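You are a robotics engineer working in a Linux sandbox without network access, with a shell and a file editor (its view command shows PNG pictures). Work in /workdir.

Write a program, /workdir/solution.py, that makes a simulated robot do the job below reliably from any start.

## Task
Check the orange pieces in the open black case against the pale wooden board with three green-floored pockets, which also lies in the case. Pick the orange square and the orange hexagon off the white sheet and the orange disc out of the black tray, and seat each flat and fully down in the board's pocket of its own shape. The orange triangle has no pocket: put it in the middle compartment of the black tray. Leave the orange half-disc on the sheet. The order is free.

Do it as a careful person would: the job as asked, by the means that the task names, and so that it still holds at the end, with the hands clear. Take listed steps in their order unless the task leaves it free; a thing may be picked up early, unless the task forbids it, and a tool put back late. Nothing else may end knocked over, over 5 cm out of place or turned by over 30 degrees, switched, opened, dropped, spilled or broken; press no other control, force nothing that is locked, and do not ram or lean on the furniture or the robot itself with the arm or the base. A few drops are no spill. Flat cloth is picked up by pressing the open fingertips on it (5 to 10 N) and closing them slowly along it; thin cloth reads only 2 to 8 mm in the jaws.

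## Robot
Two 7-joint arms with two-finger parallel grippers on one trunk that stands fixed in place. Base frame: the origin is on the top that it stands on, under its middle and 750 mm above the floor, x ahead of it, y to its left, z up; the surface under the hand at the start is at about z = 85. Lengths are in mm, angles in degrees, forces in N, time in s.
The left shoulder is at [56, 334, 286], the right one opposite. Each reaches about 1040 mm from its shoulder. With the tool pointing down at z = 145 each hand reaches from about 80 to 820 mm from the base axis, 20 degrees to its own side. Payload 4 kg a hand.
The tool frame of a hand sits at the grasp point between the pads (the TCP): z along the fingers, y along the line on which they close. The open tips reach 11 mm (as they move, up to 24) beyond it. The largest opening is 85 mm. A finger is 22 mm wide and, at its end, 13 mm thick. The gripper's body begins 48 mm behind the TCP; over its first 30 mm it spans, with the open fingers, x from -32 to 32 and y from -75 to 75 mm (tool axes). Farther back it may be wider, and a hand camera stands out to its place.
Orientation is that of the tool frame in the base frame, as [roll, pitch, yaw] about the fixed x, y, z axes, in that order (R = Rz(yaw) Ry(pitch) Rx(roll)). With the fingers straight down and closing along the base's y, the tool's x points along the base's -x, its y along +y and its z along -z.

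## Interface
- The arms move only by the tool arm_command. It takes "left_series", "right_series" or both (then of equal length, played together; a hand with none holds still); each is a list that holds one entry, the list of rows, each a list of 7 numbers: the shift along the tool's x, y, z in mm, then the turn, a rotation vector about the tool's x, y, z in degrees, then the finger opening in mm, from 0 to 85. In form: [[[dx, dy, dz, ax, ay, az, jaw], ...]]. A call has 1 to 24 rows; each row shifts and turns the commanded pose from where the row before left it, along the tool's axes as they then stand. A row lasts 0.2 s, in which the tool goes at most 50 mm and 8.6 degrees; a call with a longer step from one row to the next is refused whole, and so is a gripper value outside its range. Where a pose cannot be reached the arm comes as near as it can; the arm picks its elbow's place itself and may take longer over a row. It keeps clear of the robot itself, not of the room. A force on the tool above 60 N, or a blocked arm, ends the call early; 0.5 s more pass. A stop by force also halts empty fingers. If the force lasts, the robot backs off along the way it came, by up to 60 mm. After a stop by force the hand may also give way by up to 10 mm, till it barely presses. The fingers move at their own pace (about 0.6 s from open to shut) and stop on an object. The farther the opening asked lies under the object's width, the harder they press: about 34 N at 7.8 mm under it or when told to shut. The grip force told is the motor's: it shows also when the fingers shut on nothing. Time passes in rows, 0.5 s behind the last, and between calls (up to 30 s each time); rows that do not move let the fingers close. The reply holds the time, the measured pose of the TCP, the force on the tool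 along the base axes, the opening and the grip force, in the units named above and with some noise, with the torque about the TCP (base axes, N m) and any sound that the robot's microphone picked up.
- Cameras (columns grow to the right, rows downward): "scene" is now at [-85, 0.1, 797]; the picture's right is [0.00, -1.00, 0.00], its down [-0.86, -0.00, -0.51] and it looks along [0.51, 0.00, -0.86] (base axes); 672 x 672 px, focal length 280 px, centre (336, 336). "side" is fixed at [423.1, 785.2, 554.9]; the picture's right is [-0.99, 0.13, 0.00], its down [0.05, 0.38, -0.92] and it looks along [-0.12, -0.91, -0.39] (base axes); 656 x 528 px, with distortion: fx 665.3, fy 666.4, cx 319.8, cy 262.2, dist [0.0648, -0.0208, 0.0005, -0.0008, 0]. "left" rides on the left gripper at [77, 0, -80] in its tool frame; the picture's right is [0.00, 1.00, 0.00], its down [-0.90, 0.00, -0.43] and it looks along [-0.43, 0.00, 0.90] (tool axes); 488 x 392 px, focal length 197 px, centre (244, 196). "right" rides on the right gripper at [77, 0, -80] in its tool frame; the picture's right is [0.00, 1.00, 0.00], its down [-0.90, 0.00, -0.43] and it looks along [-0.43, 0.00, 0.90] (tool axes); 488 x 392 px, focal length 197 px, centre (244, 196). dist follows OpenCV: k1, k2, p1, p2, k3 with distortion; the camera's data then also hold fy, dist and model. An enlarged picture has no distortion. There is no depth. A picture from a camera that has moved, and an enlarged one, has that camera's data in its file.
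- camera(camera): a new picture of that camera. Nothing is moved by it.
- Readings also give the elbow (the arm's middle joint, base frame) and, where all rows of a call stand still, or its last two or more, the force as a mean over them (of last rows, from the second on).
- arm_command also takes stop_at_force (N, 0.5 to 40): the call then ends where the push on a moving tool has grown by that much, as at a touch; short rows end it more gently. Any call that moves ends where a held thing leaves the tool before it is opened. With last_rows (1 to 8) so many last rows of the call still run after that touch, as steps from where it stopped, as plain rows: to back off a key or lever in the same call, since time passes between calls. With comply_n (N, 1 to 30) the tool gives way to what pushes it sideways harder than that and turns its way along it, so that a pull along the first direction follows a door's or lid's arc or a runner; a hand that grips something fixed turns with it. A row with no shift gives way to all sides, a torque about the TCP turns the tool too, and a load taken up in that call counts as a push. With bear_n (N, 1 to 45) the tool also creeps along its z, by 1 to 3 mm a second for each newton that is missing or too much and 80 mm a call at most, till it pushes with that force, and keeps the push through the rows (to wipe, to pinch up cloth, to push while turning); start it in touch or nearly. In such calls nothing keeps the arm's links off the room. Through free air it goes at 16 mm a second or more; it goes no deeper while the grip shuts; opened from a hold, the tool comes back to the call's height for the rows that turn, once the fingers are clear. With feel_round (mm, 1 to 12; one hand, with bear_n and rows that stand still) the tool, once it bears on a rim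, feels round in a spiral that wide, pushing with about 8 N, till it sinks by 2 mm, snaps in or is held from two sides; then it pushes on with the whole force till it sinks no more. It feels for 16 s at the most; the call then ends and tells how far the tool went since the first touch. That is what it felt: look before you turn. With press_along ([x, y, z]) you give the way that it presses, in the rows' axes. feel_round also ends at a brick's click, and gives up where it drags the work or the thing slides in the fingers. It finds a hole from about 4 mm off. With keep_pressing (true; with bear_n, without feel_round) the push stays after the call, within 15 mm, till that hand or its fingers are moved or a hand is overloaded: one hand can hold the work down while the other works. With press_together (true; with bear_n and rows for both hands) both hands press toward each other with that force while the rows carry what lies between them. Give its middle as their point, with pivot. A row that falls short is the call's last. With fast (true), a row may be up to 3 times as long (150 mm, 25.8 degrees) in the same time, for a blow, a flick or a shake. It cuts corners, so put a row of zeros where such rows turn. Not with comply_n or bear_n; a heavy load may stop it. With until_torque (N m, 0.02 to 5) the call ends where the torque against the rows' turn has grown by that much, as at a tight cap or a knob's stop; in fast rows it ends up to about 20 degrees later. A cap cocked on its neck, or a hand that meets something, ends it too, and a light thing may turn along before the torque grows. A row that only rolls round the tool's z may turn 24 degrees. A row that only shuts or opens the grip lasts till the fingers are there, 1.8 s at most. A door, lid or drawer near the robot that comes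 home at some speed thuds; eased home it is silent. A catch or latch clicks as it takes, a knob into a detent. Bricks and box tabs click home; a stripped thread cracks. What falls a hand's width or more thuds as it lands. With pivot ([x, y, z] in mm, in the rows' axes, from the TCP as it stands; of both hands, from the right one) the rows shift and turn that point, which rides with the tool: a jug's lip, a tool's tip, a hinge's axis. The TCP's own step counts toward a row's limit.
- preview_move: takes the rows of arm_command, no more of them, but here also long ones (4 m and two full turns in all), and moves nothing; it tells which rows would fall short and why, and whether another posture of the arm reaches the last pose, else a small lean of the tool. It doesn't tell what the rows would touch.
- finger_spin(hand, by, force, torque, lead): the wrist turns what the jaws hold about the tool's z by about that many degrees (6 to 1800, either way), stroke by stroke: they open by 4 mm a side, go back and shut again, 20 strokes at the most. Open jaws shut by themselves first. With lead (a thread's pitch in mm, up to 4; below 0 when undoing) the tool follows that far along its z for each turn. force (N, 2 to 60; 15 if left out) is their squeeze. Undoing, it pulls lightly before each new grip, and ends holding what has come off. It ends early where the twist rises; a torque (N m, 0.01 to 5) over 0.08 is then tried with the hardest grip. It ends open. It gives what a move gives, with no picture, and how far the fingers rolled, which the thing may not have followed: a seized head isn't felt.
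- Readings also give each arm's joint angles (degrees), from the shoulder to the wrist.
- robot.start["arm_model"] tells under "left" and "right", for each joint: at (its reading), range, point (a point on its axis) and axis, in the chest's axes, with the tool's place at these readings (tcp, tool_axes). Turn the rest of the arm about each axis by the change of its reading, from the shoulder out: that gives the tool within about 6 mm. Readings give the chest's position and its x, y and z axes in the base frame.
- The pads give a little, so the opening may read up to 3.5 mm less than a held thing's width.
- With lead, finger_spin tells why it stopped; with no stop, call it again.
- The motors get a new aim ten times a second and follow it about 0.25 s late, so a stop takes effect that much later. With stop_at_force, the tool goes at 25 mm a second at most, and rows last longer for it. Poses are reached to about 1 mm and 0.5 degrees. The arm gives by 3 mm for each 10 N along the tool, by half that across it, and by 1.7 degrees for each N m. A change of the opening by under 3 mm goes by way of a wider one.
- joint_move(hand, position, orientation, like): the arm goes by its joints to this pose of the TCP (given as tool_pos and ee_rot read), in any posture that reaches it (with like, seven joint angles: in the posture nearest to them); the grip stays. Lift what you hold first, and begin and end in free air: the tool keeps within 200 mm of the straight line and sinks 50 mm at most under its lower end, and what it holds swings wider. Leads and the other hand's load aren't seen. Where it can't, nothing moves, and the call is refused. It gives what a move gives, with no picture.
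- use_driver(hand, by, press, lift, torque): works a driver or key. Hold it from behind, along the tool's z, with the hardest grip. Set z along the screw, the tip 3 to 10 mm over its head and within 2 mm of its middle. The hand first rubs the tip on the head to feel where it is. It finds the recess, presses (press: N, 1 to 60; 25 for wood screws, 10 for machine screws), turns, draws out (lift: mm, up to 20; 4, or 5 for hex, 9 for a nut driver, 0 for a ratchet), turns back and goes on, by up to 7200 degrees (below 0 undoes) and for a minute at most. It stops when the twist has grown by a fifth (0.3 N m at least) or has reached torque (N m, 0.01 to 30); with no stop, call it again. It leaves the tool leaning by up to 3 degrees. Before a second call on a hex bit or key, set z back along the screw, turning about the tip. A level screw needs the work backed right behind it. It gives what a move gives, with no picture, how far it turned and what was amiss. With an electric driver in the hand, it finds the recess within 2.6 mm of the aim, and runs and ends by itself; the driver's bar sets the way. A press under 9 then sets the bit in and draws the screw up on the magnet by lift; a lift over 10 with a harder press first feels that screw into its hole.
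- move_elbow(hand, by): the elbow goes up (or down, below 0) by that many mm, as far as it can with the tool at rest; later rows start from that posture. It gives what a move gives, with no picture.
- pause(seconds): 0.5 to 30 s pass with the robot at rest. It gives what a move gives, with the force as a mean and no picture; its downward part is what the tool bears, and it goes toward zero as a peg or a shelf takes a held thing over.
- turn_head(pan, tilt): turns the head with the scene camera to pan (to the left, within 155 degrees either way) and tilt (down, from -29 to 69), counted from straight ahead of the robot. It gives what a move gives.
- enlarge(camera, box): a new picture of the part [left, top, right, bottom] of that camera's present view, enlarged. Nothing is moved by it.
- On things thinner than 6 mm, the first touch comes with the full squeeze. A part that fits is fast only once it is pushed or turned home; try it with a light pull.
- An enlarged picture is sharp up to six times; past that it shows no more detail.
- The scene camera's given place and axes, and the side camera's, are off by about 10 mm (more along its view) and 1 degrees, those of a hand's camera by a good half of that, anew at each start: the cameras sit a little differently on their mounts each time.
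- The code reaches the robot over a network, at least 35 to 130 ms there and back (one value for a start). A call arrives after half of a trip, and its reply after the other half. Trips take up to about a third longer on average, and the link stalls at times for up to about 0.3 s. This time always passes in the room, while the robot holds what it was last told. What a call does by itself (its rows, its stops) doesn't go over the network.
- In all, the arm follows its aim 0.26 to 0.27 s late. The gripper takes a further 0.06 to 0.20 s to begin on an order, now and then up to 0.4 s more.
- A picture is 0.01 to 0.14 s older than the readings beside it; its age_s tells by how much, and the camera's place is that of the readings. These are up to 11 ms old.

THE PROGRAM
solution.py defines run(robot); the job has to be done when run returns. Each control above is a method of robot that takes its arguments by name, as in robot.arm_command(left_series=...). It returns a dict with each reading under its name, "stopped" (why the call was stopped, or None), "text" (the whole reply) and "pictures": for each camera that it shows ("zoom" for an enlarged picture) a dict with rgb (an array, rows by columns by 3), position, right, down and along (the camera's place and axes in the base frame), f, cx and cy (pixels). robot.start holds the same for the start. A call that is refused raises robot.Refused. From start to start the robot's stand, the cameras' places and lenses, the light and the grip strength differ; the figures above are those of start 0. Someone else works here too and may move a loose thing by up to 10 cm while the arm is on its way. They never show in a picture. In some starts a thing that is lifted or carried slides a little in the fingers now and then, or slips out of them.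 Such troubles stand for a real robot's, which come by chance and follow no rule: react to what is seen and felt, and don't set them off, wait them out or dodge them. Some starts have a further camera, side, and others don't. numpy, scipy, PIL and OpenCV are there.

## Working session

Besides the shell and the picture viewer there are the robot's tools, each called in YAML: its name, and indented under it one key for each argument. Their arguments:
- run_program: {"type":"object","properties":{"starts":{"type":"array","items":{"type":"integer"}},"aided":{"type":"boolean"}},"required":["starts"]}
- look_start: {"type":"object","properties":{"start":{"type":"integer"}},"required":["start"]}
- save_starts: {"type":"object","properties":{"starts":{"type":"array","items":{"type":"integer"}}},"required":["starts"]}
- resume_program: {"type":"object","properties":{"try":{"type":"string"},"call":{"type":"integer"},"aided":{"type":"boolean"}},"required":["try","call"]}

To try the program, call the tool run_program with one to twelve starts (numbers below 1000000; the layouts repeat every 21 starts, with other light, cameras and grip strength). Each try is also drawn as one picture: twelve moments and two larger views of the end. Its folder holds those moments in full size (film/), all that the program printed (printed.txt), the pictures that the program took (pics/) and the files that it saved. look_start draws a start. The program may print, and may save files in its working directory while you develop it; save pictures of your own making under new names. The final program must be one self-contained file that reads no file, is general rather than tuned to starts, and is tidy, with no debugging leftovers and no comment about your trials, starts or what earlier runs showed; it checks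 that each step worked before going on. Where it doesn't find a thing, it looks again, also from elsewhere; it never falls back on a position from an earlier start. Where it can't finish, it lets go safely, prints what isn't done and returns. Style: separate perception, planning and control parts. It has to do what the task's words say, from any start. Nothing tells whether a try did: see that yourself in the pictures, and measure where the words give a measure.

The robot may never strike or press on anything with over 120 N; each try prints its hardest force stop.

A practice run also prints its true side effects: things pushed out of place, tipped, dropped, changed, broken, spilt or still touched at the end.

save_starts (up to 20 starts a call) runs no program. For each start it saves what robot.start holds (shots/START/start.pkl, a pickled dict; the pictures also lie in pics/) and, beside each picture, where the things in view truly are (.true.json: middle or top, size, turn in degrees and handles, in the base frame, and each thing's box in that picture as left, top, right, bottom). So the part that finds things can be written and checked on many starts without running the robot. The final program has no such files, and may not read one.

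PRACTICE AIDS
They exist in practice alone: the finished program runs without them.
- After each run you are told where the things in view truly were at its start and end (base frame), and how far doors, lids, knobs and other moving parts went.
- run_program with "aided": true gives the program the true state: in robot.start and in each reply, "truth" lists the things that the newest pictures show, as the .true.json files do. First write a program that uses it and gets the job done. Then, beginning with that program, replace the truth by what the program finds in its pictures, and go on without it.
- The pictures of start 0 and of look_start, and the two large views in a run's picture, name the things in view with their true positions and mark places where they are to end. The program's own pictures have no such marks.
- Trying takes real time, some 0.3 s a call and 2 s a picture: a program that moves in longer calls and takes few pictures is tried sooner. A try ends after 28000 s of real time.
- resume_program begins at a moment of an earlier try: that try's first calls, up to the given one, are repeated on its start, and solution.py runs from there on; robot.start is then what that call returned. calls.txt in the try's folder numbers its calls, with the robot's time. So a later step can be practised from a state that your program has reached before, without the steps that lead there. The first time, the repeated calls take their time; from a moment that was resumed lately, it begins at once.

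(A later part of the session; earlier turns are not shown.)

run_program:
  starts: [20,21,22,23,24,25,26,27,28,29,30,31]
  aided: false

```text
start 20: the program ran to its end; ended at 379 s after 229 calls; force stops 0; side effects: none; picture: runs/016_start20/film.png
truly, at the start (base frame, mm): triangle piece middle [460.0, 55.0, 91.0], turned -90.0 degrees; sorting tray middle compartment top [568.0, 2.0, 88.0], turned -90.0 degrees; square piece middle [381.0, 25.0, 91.0], turned -123.0 degrees; shape board square pocket top [229.0, 90.0, 91.0], turned -90.0 degrees; disc piece middle [571.0, 69.0, 92.0], turned -90.0 degrees; shape board disc pocket top [229.0, 20.0, 91.0], turned -90.0 degrees; hexagon piece middle [349.0, -60.0, 91.0], turned -90.0 degrees; shape board hexagon pocket top [229.0, -50.0, 91.0], turned -90.0 degrees; dimmer knob middle [439.0, -177.0, 377.0], turned to 180.0 degrees (shut 0.0, open 270.0); light dimmer middle [422.0, -173.0, 377.0], turned to 0.0 degrees (shut 0.0, open 50.0); focus ring middle [400.0, 0.0, 526.0], turned to 0.0 degrees (shut -60.0, open 60.0); ribbon cable middle [421.0, 336.0, 119.0], turned to 0.0 degrees (shut -70.0, open 70.0); ribbon cable middle [428.0, 280.0, 92.0], turned to 0.0 degrees (shut -70.0, open 70.0); black supply lead middle [390.0, 326.0, 111.0]; barrel plug middle [374.0, 272.0, 91.0], turned -93.0 degrees; ribbon cable middle [436.0, 326.0, 107.0], turned to -0.0 degrees (shut -70.0, open 70.0)
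truly, at the end (base frame, mm): triangle piece middle [567.0, -2.0, 92.0], turned -86.0 degrees; sorting tray middle compartment top [568.0, 1.0, 88.0], turned -90.0 degrees; square piece middle [229.0, 91.0, 94.0], turned 180.0 degrees; shape board square pocket top [229.0, 90.0, 91.0], turned -90.0 degrees; disc piece middle [228.0, 21.0, 94.0], turned -129.0 degrees; shape board disc pocket top [229.0, 20.0, 91.0], turned -90.0 degrees; hexagon piece middle [229.0, -50.0, 94.0], turned -30.0 degrees; shape board hexagon pocket top [229.0, -50.0, 91.0], turned -90.0 degrees; barrel plug middle [374.0, 272.0, 91.0], turned -93.0 degrees; ribbon cable middle [428.0, 280.0, 92.0], turned to 0.0 degrees (shut -70.0, open 70.0); black supply lead middle [390.0, 326.0, 111.0]; red supply lead middle [385.0, 327.0, 109.0]; ribbon cable middle [421.0, 336.0, 119.0], turned to 0.0 degrees (shut -70.0, open 70.0); ribbon cable middle [436.0, 326.0, 107.0], turned to -0.0 degrees (shut -70.0, open 70.0); dimmer knob middle [439.0, -177.0, 377.0], turned to 180.0 degrees (shut 0.0, open 270.0); light dimmer middle [422.0, -173.0, 377.0], turned to 0.0 degrees (shut 0.0, open 50.0)
truly, parts that move: dimmer knob turns from 0 (shut) to 270 (open) degrees: 180 at the start, 180 to 180 on the way, 180 at the end; light dimmer turns from 0 (shut) to 50 (open) degrees: 0 at the start, 0 to 0 on the way, 0 at the end; focus ring turns from -60 (shut) to 60 (open) degrees: 0 at the start, 0 to 0 on the way, 0 at the end; ribbon cable turns from -70 (shut) to 70 (open) degrees: 0 at the start, 0 to 0 on the way, 0 at the end; ribbon cable turns from -70 (shut) to 70 (open) degrees: 0 at the start, 0 to 0 on the way, 0 at the end; ribbon cable turns from -70 (shut) to 70 (open) degrees: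 -0 at the start, -0 to -0 on the way, -0 at the end; carrying handle turns from 0 (shut) to 90 (open) degrees: -0 at the start, -0 to -0 on the way, -0 at the end; right latch lever turns from 0 (shut) to 110 (open) degrees: -0 at the start, -0 to -0 on the way, -0 at the end
Looking again: the hexagon is not where it was expected.
Looking again: the left arm was stopped: stopped in row 12 (left hand): the held thing left the tool; the commanded pose is now the measured one.
Looking again: the left arm was stopped: stopped in row 9 (left hand): the held thing left the tool; the commanded pose is now the measured one.
Done: all four pieces are in place, and the half-disc is on the sheet.

start 21: the program ran to its end; ended at 237 s after 147 calls; force stops 0; side effects: none; picture: runs/016_start21/film.png
truly, at the start (base frame, mm): triangle piece middle [510.0, 55.0, 91.0], turned -90.0 degrees; sorting tray middle compartment top [618.0, 2.0, 88.0], turned -90.0 degrees; square piece middle [431.0, 25.0, 91.0], turned -123.0 degrees; shape board square pocket top [279.0, 90.0, 91.0], turned -90.0 degrees; disc piece middle [621.0, 69.0, 92.0], turned -90.0 degrees; shape board disc pocket top [279.0, 20.0, 91.0], turned -90.0 degrees; hexagon piece middle [399.0, -60.0, 91.0], turned -90.0 degrees; shape board hexagon pocket top [279.0, -50.0, 91.0], turned -90.0 degrees; light dimmer middle [472.0, -173.0, 377.0], turned to 0.0 degrees (shut 0.0, open 50.0); focus ring middle [450.0, 0.0, 526.0], turned to 0.0 degrees (shut -60.0, open 60.0); barrel plug middle [424.0, 272.0, 91.0], turned -93.0 degrees; black supply lead middle [440.0, 326.0, 111.0]; red supply lead middle [435.0, 327.0, 109.0]; ribbon cable middle [471.0, 336.0, 119.0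], turned to 0.0 degrees (shut -70.0, open 70.0); ribbon cable middle [478.0, 280.0, 92.0], turned to 0.0 degrees (shut -70.0, open 70.0); ribbon cable middle [486.0, 326.0, 107.0], turned to -0.0 degrees (shut -70.0, open 70.0)
truly, at the end (base frame, mm): triangle piece middle [617.0, -5.0, 92.0], turned -89.0 degrees; sorting tray middle compartment top [617.0, 2.0, 88.0], turned -90.0 degrees; square piece middle [278.0, 90.0, 94.0], turned -180.0 degrees; shape board square pocket top [279.0, 90.0, 91.0], turned -90.0 degrees; disc piece middle [279.0, 20.0, 94.0], turned -121.0 degrees; shape board disc pocket top [279.0, 20.0, 91.0], turned -90.0 degrees; hexagon piece middle [279.0, -50.0, 94.0], turned -90.0 degrees; shape board hexagon pocket top [279.0, -50.0, 91.0], turned -90.0 degrees; barrel plug middle [424.0, 272.0, 91.0], turned -93.0 degrees; ribbon cable middle [478.0, 280.0, 92.0], turned to 0.0 degrees (shut -70.0, open 70.0); black supply lead middle [440.0, 326.0, 111.0]; red supply lead middle [435.0, 327.0, 109.0]; ribbon cable middle [471.0, 336.0, 119.0], turned to 0.0 degrees (shut -70.0, open 70.0); ribbon cable middle [486.0, 326.0, 107.0], turned to -0.0 degrees (shut -70.0, open 70.0); ribbon cable middle [500.0, 371.0, 121.0], turned to 0.0 degrees (shut -70.0, open 70.0); white sheet middle [449.0, 0.0, 87.0], turned -90.0 degrees
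truly, parts that move: light dimmer turns from 0 (shut) to 50 (open) degrees: 0 at the start, 0 to 0 on the way, 0 at the end; focus ring turns from -60 (shut) to 60 (open) degrees: 0 at the start, 0 to 0 on the way, 0 at the end; ribbon cable turns from -70 (shut) to 70 (open) degrees: 0 at the start, 0 to 0 on the way, 0 at the end; ribbon cable turns from -70 (shut) to 70 (open) degrees: 0 at the start, 0 to 0 on the way, 0 at the end; ribbon cable turns from -70 (shut) to 70 (open) degrees: -0 at the start, -0 to -0 on the way, -0 at the end; ribbon cable turns from -70 (shut) to 70 (open) degrees: 0 at the start, 0 to 0 on the way, 0 at the end; carrying handle turns from 0 (shut) to 90 (open) degrees: -0 at the start, -0 to -0 on the way, -0 at the end; right latch lever turns from 0 (shut) to 110 (open) degrees: -0 at the start, -0 to -0 on the way, -0 at the end
Done: all four pieces are in place, and the half-disc is on the sheet.

start 22: the program ran to its end; ended at 375 s after 208 calls; force stops 0; side effects: orange triangle tipped; picture: runs/016_start22/film.png
truly, at the start (base frame, mm): triangle piece middle [460.0, 105.0, 91.0], turned -90.0 degrees; sorting tray middle compartment top [568.0, 52.0, 88.0], turned -90.0 degrees; square piece middle [381.0, 75.0, 91.0], turned -123.0 degrees; shape board square pocket top [229.0, 140.0, 91.0], turned -90.0 degrees; disc piece middle [571.0, 119.0, 92.0], turned -90.0 degrees; shape board disc pocket top [229.0, 70.0, 91.0], turned -90.0 degrees; hexagon piece middle [349.0, -10.0, 91.0], turned -90.0 degrees; shape board hexagon pocket top [229.0, 0.0, 91.0], turned -90.0 degrees; dimmer knob middle [439.0, -127.0, 377.0], turned to 180.0 degrees (shut 0.0, open 270.0); light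 dimmer middle [422.0, -123.0, 377.0], turned to 0.0 degrees (shut 0.0, open 50.0); black sorting tray middle [568.0, 52.0, 101.0], turned -90.0 degrees; semicircle piece middle [437.0, 26.0, 91.0], turned 37.0 degrees; black thumb screw middle [378.0, -99.0, 104.0], turned to -0.0 degrees (shut 0.0, open 180.0); black supply lead middle [390.0, 376.0, 111.0]; ribbon cable middle [421.0, 386.0, 119.0], turned to 0.0 degrees (shut -70.0, open 70.0); case monitor middle [708.0, 126.0, 318.0], turned to -0.0 degrees (shut 0.0, open 24.0)
truly, at the end (base frame, mm): triangle piece middle [542.0, 52.0, 92.0], turned -134.0 degrees; sorting tray middle compartment top [568.0, 52.0, 88.0], turned -90.0 degrees; square piece middle [228.0, 140.0, 94.0], turned 90.0 degrees; shape board square pocket top [229.0, 140.0, 91.0], turned -90.0 degrees; disc piece middle [230.0, 70.0, 94.0], turned -31.0 degrees; shape board disc pocket top [229.0, 70.0, 91.0], turned -90.0 degrees; hexagon piece middle [229.0, 0.0, 94.0], turned -30.0 degrees; shape board hexagon pocket top [229.0, 0.0, 91.0], turned -90.0 degrees; barrel plug middle [374.0, 322.0, 91.0], turned -93.0 degrees; ribbon cable middle [428.0, 330.0, 92.0], turned to 0.0 degrees (shut -70.0, open 70.0); black supply lead middle [390.0, 376.0, 111.0]; red supply lead middle [385.0, 377.0, 109.0]; ribbon cable middle [421.0, 386.0, 119.0], turned to 0.0 degrees (shut -70.0, open 70.0); ribbon cable middle [436.0, 376.0, 107.0], turned to -0.0 degrees (shut -70.0, open 70.0); dimmer knob middle [439.0, -127.0, 377.0], turned to 180.0 degrees (shut 0.0, open 270.0); light dimmer middle [422.0, -123.0, 377.0], turned to 0.0 degrees (shut 0.0, open 50.0)
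truly, parts that move: dimmer knob turns from 0 (shut) to 270 (open) degrees: 180 at the start, 180 to 180 on the way, 180 at the end; light dimmer turns from 0 (shut) to 50 (open) degrees: 0 at the start, 0 to 0 on the way, 0 at the end; black thumb screw turns from 0 (shut) to 180 (open) degrees: -0 at the start, -0 to -0 on the way, -0 at the end; ribbon cable turns from -70 (shut) to 70 (open) degrees: 0 at the start, 0 to 0 on the way, 0 at the end; case monitor turns from 0 (shut) to 24 (open) degrees: -0 at the start, -0 to -0 on the way, -0 at the end; ribbon cable turns from -70 (shut) to 70 (open) degrees: 0 at the start, 0 to 0 on the way, 0 at the end; ribbon cable turns from -70 (shut) to 70 (open) degrees: 0 at the start, 0 to 0 on the way, 0 at the end; ribbon cable turns from -70 (shut) to 70 (open) degrees: -0 at the start, -0 to -0 on the way, -0 at the end
Looking again: the left arm was stopped: stopped in row 5 (left hand): the held thing left the tool; the commanded pose is now the measured one.
Looking again: the hexagon is not where it was expected.
Looking again: the left arm was stopped: stopped in row 11 (left hand): the held thing left the tool; the commanded pose is now the measured one.
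Done: all four pieces are in place, and the half-disc is on the sheet.

start 23: the program ran to its end; ended at 235 s after 152 calls; force stops 0; side effects: none; picture: runs/016_start23/film.png
truly, at the start (base frame, mm): triangle piece middle [460.0, 55.0, 91.0], turned -90.0 degrees; sorting tray middle compartment top [568.0, 2.0, 88.0], turned -90.0 degrees; square piece middle [381.0, 25.0, 91.0], turned -123.0 degrees; shape board square pocket top [229.0, 90.0, 91.0], turned -90.0 degrees; disc piece middle [571.0, 69.0, 92.0], turned -90.0 degrees; shape board disc pocket top [229.0, 20.0, 91.0], turned -90.0 degrees; hexagon piece middle [349.0, -60.0, 91.0], turned -90.0 degrees; shape board hexagon pocket top [229.0, -50.0, 91.0], turned -90.0 degrees; dimmer knob middle [439.0, -177.0, 377.0], turned to 180.0 degrees (shut 0.0, open 270.0); light dimmer middle [422.0, -173.0, 377.0], turned to 0.0 degrees (shut 0.0, open 50.0); focus ring middle [400.0, 0.0, 526.0], turned to 0.0 degrees (shut -60.0, open 60.0); ribbon cable middle [421.0, 336.0, 119.0], turned to 0.0 degrees (shut -70.0, open 70.0); ribbon cable middle [428.0, 280.0, 92.0], turned to 0.0 degrees (shut -70.0, open 70.0); black supply lead middle [390.0, 326.0, 111.0]; barrel plug middle [374.0, 272.0, 91.0], turned -93.0 degrees; ribbon cable middle [436.0, 326.0, 107.0], turned to -0.0 degrees (shut -70.0, open 70.0)
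truly, at the end (base frame, mm): triangle piece middle [567.0, -3.0, 92.0], turned -88.0 degrees; sorting tray middle compartment top [568.0, 2.0, 88.0], turned -90.0 degrees; square piece middle [229.0, 91.0, 94.0], turned 180.0 degrees; shape board square pocket top [229.0, 90.0, 91.0], turned -90.0 degrees; disc piece middle [230.0, 20.0, 94.0], turned -33.0 degrees; shape board disc pocket top [229.0, 20.0, 91.0], turned -90.0 degrees; hexagon piece middle [229.0, -51.0, 94.0], turned -90.0 degrees; shape board hexagon pocket top [229.0, -50.0, 91.0], turned -90.0 degrees; barrel plug middle [374.0, 272.0, 91.0], turned -93.0 degrees; ribbon cable middle [428.0, 280.0, 92.0], turned to 0.0 degrees (shut -70.0, open 70.0); black supply lead middle [390.0, 326.0, 111.0]; red supply lead middle [385.0, 327.0, 109.0]; ribbon cable middle [421.0, 336.0, 119.0], turned to 0.0 degrees (shut -70.0, open 70.0); ribbon cable middle [436.0, 326.0, 107.0], turned to -0.0 degrees (shut -70.0, open 70.0); light dimmer middle [422.0, -173.0, 377.0], turned to 0.0 degrees (shut 0.0, open 50.0); ribbon cable middle [450.0, 371.0, 121.0], turned to 0.0 degrees (shut -70.0, open 70.0)
truly, parts that move: dimmer knob turns from 0 (shut) to 270 (open) degrees: 180 at the start, 180 to 180 on the way, 180 at the end; light dimmer turns from 0 (shut) to 50 (open) degrees: 0 at the start, 0 to 0 on the way, 0 at the end; focus ring turns from -60 (shut) to 60 (open) degrees: 0 at the start, 0 to 0 on the way, 0 at the end; ribbon cable turns from -70 (shut) to 70 (open) degrees: 0 at the start, 0 to 0 on the way, 0 at the end; ribbon cable turns from -70 (shut) to 70 (open) degrees: 0 at the start, 0 to 0 on the way, 0 at the end; ribbon cable turns from -70 (shut) to 70 (open) degrees: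 -0 at the start, -0 to -0 on the way, -0 at the end; ribbon cable turns from -70 (shut) to 70 (open) degrees: 0 at the start, 0 to 0 on the way, 0 at the end; carrying handle turns from 0 (shut) to 90 (open) degrees: -0 at the start, -0 to -0 on the way, -0 at the end
Done: all four pieces are in place, and the half-disc is on the sheet.

start 24: the program ran to its end; ended at 241 s after 153 calls; force stops 0; side effects: none; picture: runs/016_start24/film.png
truly, at the start (base frame, mm): triangle piece middle [509.0, 55.0, 91.0], turned -90.0 degrees; sorting tray middle compartment top [618.0, 2.0, 88.0], turned -90.0 degrees; square piece middle [431.0, 25.0, 91.0], turned -123.0 degrees; shape board square pocket top [279.0, 90.0, 91.0], turned -90.0 degrees; disc piece middle [621.0, 69.0, 92.0], turned -90.0 degrees; shape board disc pocket top [279.0, 20.0, 91.0], turned -90.0 degrees; hexagon piece middle [399.0, -60.0, 91.0], turned -90.0 degrees; shape board hexagon pocket top [279.0, -50.0, 91.0], turned -90.0 degrees; light dimmer middle [472.0, -173.0, 377.0], turned to 0.0 degrees (shut 0.0, open 50.0); dimmer knob middle [489.0, -177.0, 377.0], turned to 180.0 degrees (shut 0.0, open 270.0); ribbon cable middle [471.0, 336.0, 119.0], turned to 0.0 degrees (shut -70.0, open 70.0); black supply lead middle [440.0, 326.0, 111.0]; ribbon cable middle [485.0, 326.0, 107.0], turned to -0.0 degrees (shut -70.0, open 70.0); red supply lead middle [435.0, 327.0, 109.0]; ribbon cable middle [500.0, 371.0, 121.0], turned to 0.0 degrees (shut -70.0, open 70.0); ribbon cable middle [478.0, 280.0, 92.0], turned to 0.0 degrees (shut -70.0, open 70.0)
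truly, at the end (base frame, mm): triangle piece middle [619.0, -4.0, 92.0], turned -90.0 degrees; sorting tray middle compartment top [618.0, 2.0, 88.0], turned -90.0 degrees; square piece middle [279.0, 90.0, 94.0], turned 180.0 degrees; shape board square pocket top [279.0, 90.0, 91.0], turned -90.0 degrees; disc piece middle [280.0, 19.0, 94.0], turned -32.0 degrees; shape board disc pocket top [279.0, 20.0, 91.0], turned -90.0 degrees; hexagon piece middle [279.0, -50.0, 94.0], turned -90.0 degrees; shape board hexagon pocket top [279.0, -50.0, 91.0], turned -90.0 degrees; barrel plug middle [424.0, 272.0, 91.0], turned -93.0 degrees; ribbon cable middle [478.0, 280.0, 92.0], turned to 0.0 degrees (shut -70.0, open 70.0); black supply lead middle [440.0, 326.0, 111.0]; red supply lead middle [435.0, 327.0, 109.0]; ribbon cable middle [471.0, 336.0, 119.0], turned to 0.0 degrees (shut -70.0, open 70.0); ribbon cable middle [485.0, 326.0, 107.0], turned to -0.0 degrees (shut -70.0, open 70.0); ribbon cable middle [500.0, 371.0, 121.0], turned to 0.0 degrees (shut -70.0, open 70.0); light dimmer middle [472.0, -173.0, 377.0], turned to 0.0 degrees (shut 0.0, open 50.0)
truly, parts that move: light dimmer turns from 0 (shut) to 50 (open) degrees: 0 at the start, 0 to 0 on the way, 0 at the end; dimmer knob turns from 0 (shut) to 270 (open) degrees: 180 at the start, 180 to 180 on the way, 180 at the end; ribbon cable turns from -70 (shut) to 70 (open) degrees: 0 at the start, 0 to 0 on the way, 0 at the end; ribbon cable turns from -70 (shut) to 70 (open) degrees: -0 at the start, -0 to -0 on the way, -0 at the end; ribbon cable turns from -70 (shut) to 70 (open) degrees: 0 at the start, 0 to 0 on the way, 0 at the end; ribbon cable turns from -70 (shut) to 70 (open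) degrees: 0 at the start, 0 to 0 on the way, 0 at the end; carrying handle turns from 0 (shut) to 90 (open) degrees: -0 at the start, -0 to -0 on the way, -0 at the end; left latch lever turns from 0 (shut) to 110 (open) degrees: -0 at the start, -0 to -0 on the way, -0 at the end
Done: all four pieces are in place, and the half-disc is on the sheet.

start 25: the program ran to its end; ended at 322 s after 197 calls; force stops 0; side effects: none; picture: runs/016_start25/film.png
truly, at the start (base frame, mm): triangle piece middle [460.0, 105.0, 91.0], turned -90.0 degrees; sorting tray middle compartment top [568.0, 52.0, 88.0], turned -90.0 degrees; square piece middle [381.0, 75.0, 91.0], turned -123.0 degrees; shape board square pocket top [229.0, 140.0, 91.0], turned -90.0 degrees; disc piece middle [571.0, 119.0, 92.0], turned -90.0 degrees; shape board disc pocket top [229.0, 70.0, 91.0], turned -90.0 degrees; hexagon piece middle [349.0, -10.0, 91.0], turned -90.0 degrees; shape board hexagon pocket top [229.0, 0.0, 91.0], turned -90.0 degrees; light dimmer middle [422.0, -123.0, 377.0], turned to 0.0 degrees (shut 0.0, open 50.0); focus ring middle [400.0, 50.0, 526.0], turned to 0.0 degrees (shut -60.0, open 60.0); black thumb screw middle [378.0, -99.0, 104.0], turned to -0.0 degrees (shut 0.0, open 180.0); semicircle piece middle [437.0, 26.0, 91.0], turned 37.0 degrees; black sorting tray middle [568.0, 52.0, 101.0], turned -90.0 degrees; white sheet middle [400.0, 50.0, 87.0], turned -90.0 degrees; wooden shape board middle [229.0, 70.0, 90.0], turned -90.0 degrees; barrel plug middle [374.0, 322.0, 91.0], turned -93.0 degrees
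truly, at the end (base frame, mm): triangle piece middle [570.0, 47.0, 92.0], turned -59.0 degrees; sorting tray middle compartment top [569.0, 52.0, 88.0], turned -90.0 degrees; square piece middle [230.0, 140.0, 94.0], turned 180.0 degrees; shape board square pocket top [229.0, 140.0, 91.0], turned -90.0 degrees; disc piece middle [229.0, 70.0, 94.0], turned -152.0 degrees; shape board disc pocket top [229.0, 70.0, 91.0], turned -90.0 degrees; hexagon piece middle [229.0, 0.0, 94.0], turned -90.0 degrees; shape board hexagon pocket top [229.0, 0.0, 91.0], turned -90.0 degrees; barrel plug middle [374.0, 322.0, 91.0], turned -93.0 degrees; ribbon cable middle [428.0, 330.0, 92.0], turned to 0.0 degrees (shut -70.0, open 70.0); black supply lead middle [390.0, 376.0, 111.0]; red supply lead middle [385.0, 377.0, 109.0]; ribbon cable middle [421.0, 386.0, 119.0], turned to 0.0 degrees (shut -70.0, open 70.0); ribbon cable middle [436.0, 376.0, 107.0], turned to -0.0 degrees (shut -70.0, open 70.0); light dimmer middle [422.0, -123.0, 377.0], turned to 0.0 degrees (shut 0.0, open 50.0); ribbon cable middle [450.0, 421.0, 121.0], turned to 0.0 degrees (shut -70.0, open 70.0)
truly, parts that move: light dimmer turns from 0 (shut) to 50 (open) degrees: 0 at the start, 0 to 0 on the way, 0 at the end; focus ring turns from -60 (shut) to 60 (open) degrees: 0 at the start, 0 to 0 on the way, 0 at the end; black thumb screw turns from 0 (shut) to 180 (open) degrees: -0 at the start, -0 to -0 on the way, -0 at the end; ribbon cable turns from -70 (shut) to 70 (open) degrees: 0 at the start, 0 to 0 on the way, 0 at the end; ribbon cable turns from -70 (shut) to 70 (open) degrees: 0 at the start, 0 to 0 on the way, 0 at the end; ribbon cable turns from -70 (shut) to 70 (open) degrees: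 -0 at the start, -0 to -0 on the way, -0 at the end; ribbon cable turns from -70 (shut) to 70 (open) degrees: 0 at the start, 0 to 0 on the way, 0 at the end; carrying handle turns from 0 (shut) to 90 (open) degrees: -0 at the start, -0 to -0 on the way, -0 at the end
Looking again: the left arm was stopped: stopped in row 10 (left hand): the held thing left the tool; the commanded pose is now the measured one.
Done: all four pieces are in place, and the half-disc is on the sheet.

start 26: the program ran to its end; ended at 241 s after 156 calls; force stops 0; side effects: none; picture: runs/016_start26/film.png
truly, at the start (base frame, mm): triangle piece middle [460.0, 55.0, 91.0], turned -90.0 degrees; sorting tray middle compartment top [568.0, 2.0, 88.0], turned -90.0 degrees; square piece middle [381.0, 25.0, 91.0], turned -123.0 degrees; shape board square pocket top [229.0, 90.0, 91.0], turned -90.0 degrees; disc piece middle [571.0, 69.0, 92.0], turned -90.0 degrees; shape board disc pocket top [229.0, 20.0, 91.0], turned -90.0 degrees; hexagon piece middle [349.0, -60.0, 91.0], turned -90.0 degrees; shape board hexagon pocket top [229.0, -50.0, 91.0], turned -90.0 degrees; dimmer knob middle [439.0, -177.0, 377.0], turned to 180.0 degrees (shut 0.0, open 270.0); light dimmer middle [422.0, -173.0, 377.0], turned to 0.0 degrees (shut 0.0, open 50.0); ribbon cable middle [421.0, 336.0, 119.0], turned to 0.0 degrees (shut -70.0, open 70.0); ribbon cable middle [436.0, 326.0, 107.0], turned to -0.0 degrees (shut -70.0, open 70.0); ribbon cable middle [450.0, 371.0, 121.0], turned to 0.0 degrees (shut -70.0, open 70.0); ribbon cable middle [428.0, 280.0, 92.0], turned to 0.0 degrees (shut -70.0, open 70.0); black supply lead middle [390.0, 326.0, 111.0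]; red supply lead middle [385.0, 327.0, 109.0]
truly, at the end (base frame, mm): triangle piece middle [568.0, -6.0, 92.0], turned -90.0 degrees; sorting tray middle compartment top [568.0, 1.0, 88.0], turned -90.0 degrees; square piece middle [229.0, 90.0, 94.0], turned 180.0 degrees; shape board square pocket top [229.0, 90.0, 91.0], turned -90.0 degrees; disc piece middle [228.0, 20.0, 94.0], turned -121.0 degrees; shape board disc pocket top [229.0, 20.0, 91.0], turned -90.0 degrees; hexagon piece middle [229.0, -51.0, 94.0], turned -90.0 degrees; shape board hexagon pocket top [229.0, -50.0, 91.0], turned -90.0 degrees; barrel plug middle [374.0, 272.0, 91.0], turned -93.0 degrees; dimmer knob middle [439.0, -177.0, 377.0], turned to 180.0 degrees (shut 0.0, open 270.0); ribbon cable middle [428.0, 280.0, 92.0], turned to 0.0 degrees (shut -70.0, open 70.0); light dimmer middle [422.0, -173.0, 377.0], turned to 0.0 degrees (shut 0.0, open 50.0); black supply lead middle [390.0, 326.0, 111.0]; red supply lead middle [385.0, 327.0, 109.0]; ribbon cable middle [421.0, 336.0, 119.0], turned to 0.0 degrees (shut -70.0, open 70.0); ribbon cable middle [436.0, 326.0, 107.0], turned to -0.0 degrees (shut -70.0, open 70.0)
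truly, parts that move: dimmer knob turns from 0 (shut) to 270 (open) degrees: 180 at the start, 180 to 180 on the way, 180 at the end; light dimmer turns from 0 (shut) to 50 (open) degrees: 0 at the start, 0 to 0 on the way, 0 at the end; ribbon cable turns from -70 (shut) to 70 (open) degrees: 0 at the start, 0 to 0 on the way, 0 at the end; ribbon cable turns from -70 (shut) to 70 (open) degrees: -0 at the start, -0 to -0 on the way, -0 at the end; ribbon cable turns from -70 (shut) to 70 (open) degrees: 0 at the start, 0 to 0 on the way, 0 at the end; ribbon cable turns from -70 (shut) to 70 (open) degrees: 0 at the start, 0 to 0 on the way, 0 at the end; carrying handle turns from 0 (shut) to 90 (open) degrees: -0 at the start, -0 to -0 on the way, -0 at the end; left latch lever turns from 0 (shut) to 110 (open) degrees: -0 at the start, -0 to -0 on the way, -0 at the end
Done: all four pieces are in place, and the half-disc is on the sheet.

start 27: the program ran to its end; ended at 252 s after 160 calls; force stops 0; side effects: none; picture: runs/016_start27/film.png
truly, at the start (base frame, mm): triangle piece middle [510.0, 55.0, 91.0], turned -90.0 degrees; sorting tray middle compartment top [618.0, 2.0, 88.0], turned -90.0 degrees; square piece middle [431.0, 25.0, 91.0], turned -123.0 degrees; shape board square pocket top [279.0, 90.0, 91.0], turned -90.0 degrees; disc piece middle [621.0, 69.0, 92.0], turned -90.0 degrees; shape board disc pocket top [279.0, 20.0, 91.0], turned -90.0 degrees; hexagon piece middle [399.0, -60.0, 91.0], turned -90.0 degrees; shape board hexagon pocket top [279.0, -50.0, 91.0], turned -90.0 degrees; light dimmer middle [472.0, -173.0, 377.0], turned to 0.0 degrees (shut 0.0, open 50.0); dimmer knob middle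 [489.0, -177.0, 377.0], turned to 180.0 degrees (shut 0.0, open 270.0); focus ring middle [450.0, 0.0, 526.0], turned to 0.0 degrees (shut -60.0, open 60.0); barrel plug middle [424.0, 272.0, 91.0], turned -93.0 degrees; black supply lead middle [440.0, 326.0, 111.0]; red supply lead middle [435.0, 327.0, 109.0]; ribbon cable middle [478.0, 280.0, 92.0], turned to 0.0 degrees (shut -70.0, open 70.0); ribbon cable middle [471.0, 336.0, 119.0], turned to 0.0 degrees (shut -70.0, open 70.0)
truly, at the end (base frame, mm): triangle piece middle [617.0, -3.0, 92.0], turned -87.0 degrees; sorting tray middle compartment top [618.0, 2.0, 88.0], turned -90.0 degrees; square piece middle [280.0, 91.0, 94.0], turned 180.0 degrees; shape board square pocket top [279.0, 91.0, 91.0], turned -90.0 degrees; disc piece middle [280.0, 21.0, 94.0], turned -32.0 degrees; shape board disc pocket top [279.0, 21.0, 91.0], turned -90.0 degrees; hexagon piece middle [278.0, -50.0, 94.0], turned -91.0 degrees; shape board hexagon pocket top [279.0, -49.0, 91.0], turned -90.0 degrees; barrel plug middle [424.0, 272.0, 91.0], turned -93.0 degrees; ribbon cable middle [478.0, 280.0, 92.0], turned to 0.0 degrees (shut -70.0, open 70.0); black supply lead middle [440.0, 326.0, 111.0]; red supply lead middle [435.0, 327.0, 109.0]; ribbon cable middle [471.0, 336.0, 119.0], turned to 0.0 degrees (shut -70.0, open 70.0); ribbon cable middle [486.0, 326.0, 107.0], turned to -0.0 degrees (shut -70.0, open 70.0); ribbon cable middle [500.0, 371.0, 121.0], turned to 0.0 degrees (shut -70.0, open 70.0); light dimmer middle [472.0, -173.0, 377.0], turned to 0.0 degrees (shut 0.0, open 50.0)
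truly, parts that move: light dimmer turns from 0 (shut) to 50 (open) degrees: 0 at the start, 0 to 0 on the way, 0 at the end; dimmer knob turns from 0 (shut) to 270 (open) degrees: 180 at the start, 180 to 180 on the way, 180 at the end; focus ring turns from -60 (shut) to 60 (open) degrees: 0 at the start, 0 to 0 on the way, 0 at the end; ribbon cable turns from -70 (shut) to 70 (open) degrees: 0 at the start, 0 to 0 on the way, 0 at the end; ribbon cable turns from -70 (shut) to 70 (open) degrees: 0 at the start, 0 to 0 on the way, 0 at the end; ribbon cable turns from -70 (shut) to 70 (open) degrees: -0 at the start, -0 to -0 on the way, -0 at the end; ribbon cable turns from -70 (shut) to 70 (open) degrees: 0 at the start, 0 to 0 on the way, 0 at the end; carrying handle turns from 0 (shut) to 90 (open) degrees: -0 at the start, -0 to -0 on the way, -0 at the end
Done: all four pieces are in place, and the half-disc is on the sheet.

start 28: the program ran to its end; ended at 306 s after 192 calls; force stops 0; side effects: none; picture: runs/016_start28/film.png
truly, at the start (base frame, mm): triangle piece middle [460.0, 105.0, 91.0], turned -90.0 degrees; sorting tray middle compartment top [568.0, 52.0, 88.0], turned -90.0 degrees; square piece middle [381.0, 75.0, 91.0], turned -123.0 degrees; shape board square pocket top [229.0, 140.0, 91.0], turned -90.0 degrees; disc piece middle [571.0, 119.0, 92.0], turned -90.0 degrees; shape board disc pocket top [229.0, 70.0, 91.0], turned -90.0 degrees; hexagon piece middle [349.0, -10.0, 91.0], turned -90.0 degrees; shape board hexagon pocket top [229.0, 0.0, 91.0], turned -90.0 degrees; dimmer knob middle [439.0, -127.0, 377.0], turned to 180.0 degrees (shut 0.0, open 270.0); light dimmer middle [422.0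, -123.0, 377.0], turned to 0.0 degrees (shut 0.0, open 50.0); focus ring middle [400.0, 50.0, 526.0], turned to 0.0 degrees (shut -60.0, open 60.0); case monitor middle [708.0, 126.0, 318.0], turned to -0.0 degrees (shut 0.0, open 24.0); barrel plug middle [374.0, 322.0, 91.0], turned -93.0 degrees; ribbon cable middle [421.0, 386.0, 119.0], turned to 0.0 degrees (shut -70.0, open 70.0); black supply lead middle [390.0, 376.0, 111.0]; ribbon cable middle [428.0, 330.0, 92.0], turned to 0.0 degrees (shut -70.0, open 70.0)
truly, at the end (base frame, mm): triangle piece middle [567.0, 47.0, 92.0], turned -88.0 degrees; sorting tray middle compartment top [568.0, 52.0, 88.0], turned -90.0 degrees; square piece middle [230.0, 141.0, 94.0], turned -180.0 degrees; shape board square pocket top [229.0, 140.0, 91.0], turned -90.0 degrees; disc piece middle [230.0, 70.0, 94.0], turned -33.0 degrees; shape board disc pocket top [229.0, 70.0, 91.0], turned -90.0 degrees; hexagon piece middle [229.0, -1.0, 94.0], turned -150.0 degrees; shape board hexagon pocket top [229.0, 0.0, 91.0], turned -90.0 degrees; barrel plug middle [374.0, 322.0, 91.0], turned -93.0 degrees; ribbon cable middle [428.0, 330.0, 92.0], turned to 0.0 degrees (shut -70.0, open 70.0); black supply lead middle [390.0, 376.0, 111.0]; red supply lead middle [385.0, 377.0, 109.0]; ribbon cable middle [421.0, 386.0, 119.0], turned to 0.0 degrees (shut -70.0, open 70.0); ribbon cable middle [436.0, 376.0, 107.0], turned to -0.0 degrees (shut -70.0, open 70.0); ribbon cable middle [450.0, 421.0, 121.0], turned to 0.0 degrees (shut -70.0, open 70.0); light dimmer middle [422.0, -123.0, 377.0], turned to 0.0 degrees (shut 0.0, open 50.0)
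truly, parts that move: dimmer knob turns from 0 (shut) to 270 (open) degrees: 180 at the start, 180 to 180 on the way, 180 at the end; light dimmer turns from 0 (shut) to 50 (open) degrees: 0 at the start, 0 to 0 on the way, 0 at the end; focus ring turns from -60 (shut) to 60 (open) degrees: 0 at the start, 0 to 0 on the way, 0 at the end; case monitor turns from 0 (shut) to 24 (open) degrees: -0 at the start, -0 to -0 on the way, -0 at the end; ribbon cable turns from -70 (shut) to 70 (open) degrees: 0 at the start, 0 to 0 on the way, 0 at the end; ribbon cable turns from -70 (shut) to 70 (open) degrees: 0 at the start, 0 to 0 on the way, 0 at the end; ribbon cable turns from -70 (shut) to 70 (open) degrees: -0 at the start, -0 to -0 on the way, -0 at the end; ribbon cable turns from -70 (shut) to 70 (open) degrees: 0 at the start, 0 to 0 on the way, 0 at the end
Looking again: the board is not where it was.
Done: all four pieces are in place, and the half-disc is on the sheet.

start 29: the program ran to its end; ended at 244 s after 145 calls; force stops 0; side effects: none; picture: runs/016_start29/film.png
truly, at the start (base frame, mm): triangle piece middle [460.0, 55.0, 91.0], turned -90.0 degrees; sorting tray middle compartment top [568.0, 2.0, 88.0], turned -90.0 degrees; square piece middle [381.0, 25.0, 91.0], turned -123.0 degrees; shape board square pocket top [229.0, 90.0, 91.0], turned -90.0 degrees; disc piece middle [571.0, 69.0, 92.0], turned -90.0 degrees; shape board disc pocket top [229.0, 20.0, 91.0], turned -90.0 degrees; hexagon piece middle [349.0, -60.0, 91.0], turned -90.0 degrees; shape board hexagon pocket top [229.0, -50.0, 91.0], turned -90.0 degrees; dimmer knob middle [439.0, -177.0, 377.0], turned to 180.0 degrees (shut 0.0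, open 270.0); light dimmer middle [422.0, -173.0, 377.0], turned to 0.0 degrees (shut 0.0, open 50.0); ribbon cable middle [421.0, 336.0, 119.0], turned to 0.0 degrees (shut -70.0, open 70.0); black supply lead middle [390.0, 326.0, 111.0]; red supply lead middle [385.0, 327.0, 109.0]; ribbon cable middle [428.0, 280.0, 92.0], turned to 0.0 degrees (shut -70.0, open 70.0); ribbon cable middle [436.0, 326.0, 107.0], turned to -0.0 degrees (shut -70.0, open 70.0); barrel plug middle [374.0, 272.0, 91.0], turned -93.0 degrees
truly, at the end (base frame, mm): triangle piece middle [567.0, -4.0, 92.0], turned -90.0 degrees; sorting tray middle compartment top [568.0, 2.0, 88.0], turned -90.0 degrees; square piece middle [229.0, 90.0, 94.0], turned -180.0 degrees; shape board square pocket top [229.0, 90.0, 91.0], turned -90.0 degrees; disc piece middle [230.0, 19.0, 94.0], turned -32.0 degrees; shape board disc pocket top [229.0, 20.0, 91.0], turned -90.0 degrees; hexagon piece middle [228.0, -50.0, 94.0], turned -90.0 degrees; shape board hexagon pocket top [229.0, -50.0, 91.0], turned -90.0 degrees; barrel plug middle [374.0, 272.0, 91.0], turned -93.0 degrees; ribbon cable middle [428.0, 280.0, 92.0], turned to 0.0 degrees (shut -70.0, open 70.0); black supply lead middle [390.0, 326.0, 111.0]; red supply lead middle [385.0, 327.0, 109.0]; ribbon cable middle [421.0, 336.0, 119.0], turned to 0.0 degrees (shut -70.0, open 70.0); ribbon cable middle [436.0, 326.0, 107.0], turned to -0.0 degrees (shut -70.0, open 70.0); light dimmer middle [422.0, -173.0, 377.0], turned to 0.0 degrees (shut 0.0, open 50.0); ribbon cable middle [450.0, 371.0, 121.0], turned to 0.0 degrees (shut -70.0, open 70.0)
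truly, parts that move: dimmer knob turns from 0 (shut) to 270 (open) degrees: 180 at the start, 180 to 180 on the way, 180 at the end; light dimmer turns from 0 (shut) to 50 (open) degrees: 0 at the start, 0 to 0 on the way, 0 at the end; ribbon cable turns from -70 (shut) to 70 (open) degrees: 0 at the start, 0 to 0 on the way, 0 at the end; ribbon cable turns from -70 (shut) to 70 (open) degrees: 0 at the start, 0 to 0 on the way, 0 at the end; ribbon cable turns from -70 (shut) to 70 (open) degrees: -0 at the start, -0 to -0 on the way, -0 at the end; right latch lever turns from 0 (shut) to 110 (open) degrees: -0 at the start, -0 to -0 on the way, -0 at the end; carrying handle turns from 0 (shut) to 90 (open) degrees: -0 at the start, -0 to -0 on the way, -0 at the end; stop button rim turns from 0 (shut) to 50 (open) degrees: -0 at the start, -0 to -0 on the way, -0 at the end
Done: all four pieces are in place, and the half-disc is on the sheet.

start 30: the program ran to its end; ended at 490 s after 292 calls; force stops 0; side effects: none; picture: runs/016_start30/film.png
truly, at the start (base frame, mm): triangle piece middle [510.0, 55.0, 91.0], turned -90.0 degrees; sorting tray middle compartment top [618.0, 2.0, 88.0], turned -90.0 degrees; square piece middle [431.0, 25.0, 91.0], turned -123.0 degrees; shape board square pocket top [279.0, 90.0, 91.0], turned -90.0 degrees; disc piece middle [621.0, 69.0, 92.0], turned -90.0 degrees; shape board disc pocket top [279.0, 20.0, 91.0], turned -90.0 degrees; hexagon piece middle [399.0, -60.0, 91.0], turned -90.0 degrees; shape board hexagon pocket top [279.0, -50.0, 91.0], turned -90.0 degrees; light dimmer middle [472.0, -173.0, 377.0], turned to 0.0 degrees (shut 0.0, open 50.0); dimmer knob middle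 [489.0, -177.0, 377.0], turned to 180.0 degrees (shut 0.0, open 270.0); focus ring middle [450.0, 0.0, 526.0], turned to 0.0 degrees (shut -60.0, open 60.0); stop button rim middle [289.0, -146.0, 104.0], turned to -0.0 degrees (shut 0.0, open 50.0); emergency stop button middle [289.0, -146.0, 104.0], slid to -0.0 (shut 0.0, open 4.0); black thumb screw middle [428.0, -149.0, 104.0], turned to -0.0 degrees (shut 0.0, open 180.0); barrel plug middle [424.0, 272.0, 91.0], turned -93.0 degrees; black supply lead middle [440.0, 326.0, 111.0]
truly, at the end (base frame, mm): triangle piece middle [620.0, -2.0, 92.0], turned -56.0 degrees; sorting tray middle compartment top [618.0, 2.0, 88.0], turned -90.0 degrees; square piece middle [279.0, 91.0, 94.0], turned -180.0 degrees; shape board square pocket top [279.0, 90.0, 91.0], turned -90.0 degrees; disc piece middle [277.0, 19.0, 94.0], turned -57.0 degrees; shape board disc pocket top [279.0, 20.0, 91.0], turned -90.0 degrees; hexagon piece middle [279.0, -52.0, 94.0], turned -90.0 degrees; shape board hexagon pocket top [278.0, -50.0, 91.0], turned -90.0 degrees; barrel plug middle [424.0, 272.0, 91.0], turned -93.0 degrees; ribbon cable middle [478.0, 280.0, 92.0], turned to 0.0 degrees (shut -70.0, open 70.0); black supply lead middle [440.0, 326.0, 111.0]; red supply lead middle [435.0, 327.0, 109.0]; ribbon cable middle [471.0, 336.0, 119.0], turned to 0.0 degrees (shut -70.0, open 70.0); ribbon cable middle [486.0, 326.0, 107.0], turned to -0.0 degrees (shut -70.0, open 70.0); ribbon cable middle [500.0, 371.0, 121.0], turned to 0.0 degrees (shut -70.0, open 70.0); white sheet middle [450.0, 0.0, 87.0], turned -90.0 degrees
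truly, parts that move: light dimmer turns from 0 (shut) to 50 (open) degrees: 0 at the start, 0 to 0 on the way, 0 at the end; dimmer knob turns from 0 (shut) to 270 (open) degrees: 180 at the start, 180 to 180 on the way, 180 at the end; focus ring turns from -60 (shut) to 60 (open) degrees: 0 at the start, 0 to 0 on the way, 0 at the end; stop button rim turns from 0 (shut) to 50 (open) degrees: -0 at the start, -0 to -0 on the way, -0 at the end; emergency stop button slides from 0 (shut) to 4 (open) mm: -0 at the start, -0 to -0 on the way, -0 at the end; black thumb screw turns from 0 (shut) to 180 (open) degrees: -0 at the start, -0 to -0 on the way, -0 at the end; ribbon cable turns from -70 (shut) to 70 (open) degrees: 0 at the start, 0 to 0 on the way, 0 at the end; ribbon cable turns from -70 (shut) to 70 (open) degrees: -0 at the start, -0 to -0 on the way, -0 at the end
Looking again: the left arm was stopped: stopped in row 18 (left hand): the held thing left the tool; the commanded pose is now the measured one.
Looking again: the hexagon is not where it was expected.
Looking again: the left arm was stopped: stopped in row 15 (left hand): the held thing left the tool; the commanded pose is now the measured one.
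Looking again: the disc is not where it was expected.
Done: all four pieces are in place, and the half-disc is on the sheet.

start 31: the program ran to its end; ended at 254 s after 149 calls; force stops 0; side effects: none; picture: runs/016_start31/film.png
truly, at the start (base frame, mm): triangle piece middle [460.0, 105.0, 91.0], turned -90.0 degrees; sorting tray middle compartment top [568.0, 52.0, 88.0], turned -90.0 degrees; square piece middle [381.0, 75.0, 91.0], turned -123.0 degrees; shape board square pocket top [229.0, 140.0, 91.0], turned -90.0 degrees; disc piece middle [571.0, 119.0, 92.0], turned -90.0 degrees; shape board disc pocket top [229.0, 70.0, 91.0], turned -90.0 degrees; hexagon piece middle [349.0, -10.0, 91.0], turned -90.0 degrees; shape board hexagon pocket top [229.0, 0.0, 91.0], turned -90.0 degrees; dimmer knob middle [439.0, -127.0, 377.0], turned to 180.0 degrees (shut 0.0, open 270.0); light dimmer middle [422.0, -123.0, 377.0], turned to 0.0 degrees (shut 0.0, open 50.0); ribbon cable middle [421.0, 386.0, 119.0], turned to 0.0 degrees (shut -70.0, open 70.0); ribbon cable middle [428.0, 330.0, 92.0], turned to 0.0 degrees (shut -70.0, open 70.0); ribbon cable middle [436.0, 376.0, 107.0], turned to -0.0 degrees (shut -70.0, open 70.0); black supply lead middle [390.0, 376.0, 111.0]; ribbon cable middle [450.0, 421.0, 121.0], turned to 0.0 degrees (shut -70.0, open 70.0); red supply lead middle [385.0, 377.0, 109.0]
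truly, at the end (base frame, mm): triangle piece middle [568.0, 45.0, 92.0], turned -90.0 degrees; sorting tray middle compartment top [568.0, 52.0, 88.0], turned -90.0 degrees; square piece middle [229.0, 140.0, 94.0], turned 180.0 degrees; shape board square pocket top [229.0, 140.0, 91.0], turned -90.0 degrees; disc piece middle [229.0, 70.0, 94.0], turned -152.0 degrees; shape board disc pocket top [229.0, 70.0, 91.0], turned -90.0 degrees; hexagon piece middle [229.0, 0.0, 94.0], turned -90.0 degrees; shape board hexagon pocket top [229.0, 0.0, 91.0], turned -90.0 degrees; barrel plug middle [374.0, 322.0, 91.0], turned -93.0 degrees; ribbon cable middle [428.0, 330.0, 92.0], turned to 0.0 degrees (shut -70.0, open 70.0); black supply lead middle [390.0, 376.0, 111.0]; red supply lead middle [385.0, 377.0, 109.0]; ribbon cable middle [421.0, 386.0, 119.0], turned to 0.0 degrees (shut -70.0, open 70.0); ribbon cable middle [436.0, 376.0, 107.0], turned to -0.0 degrees (shut -70.0, open 70.0); light dimmer middle [422.0, -123.0, 377.0], turned to 0.0 degrees (shut 0.0, open 50.0); ribbon cable middle [450.0, 421.0, 121.0], turned to 0.0 degrees (shut -70.0, open 70.0)
truly, parts that move: dimmer knob turns from 0 (shut) to 270 (open) degrees: 180 at the start, 180 to 180 on the way, 180 at the end; light dimmer turns from 0 (shut) to 50 (open) degrees: 0 at the start, 0 to 0 on the way, 0 at the end; ribbon cable turns from -70 (shut) to 70 (open) degrees: 0 at the start, 0 to 0 on the way, 0 at the end; ribbon cable turns from -70 (shut) to 70 (open) degrees: 0 at the start, 0 to 0 on the way, 0 at the end; ribbon cable turns from -70 (shut) to 70 (open) degrees: -0 at the start, -0 to -0 on the way, -0 at the end; ribbon cable turns from -70 (shut) to 70 (open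) degrees: 0 at the start, 0 to 0 on the way, 0 at the end; carrying handle turns from 0 (shut) to 90 (open) degrees: -0 at the start, -0 to -0 on the way, -0 at the end; right latch lever turns from 0 (shut) to 110 (open) degrees: -0 at the start, -0 to -0 on the way, -0 at the end
Done: all four pieces are in place, and the half-disc is on the sheet.
```

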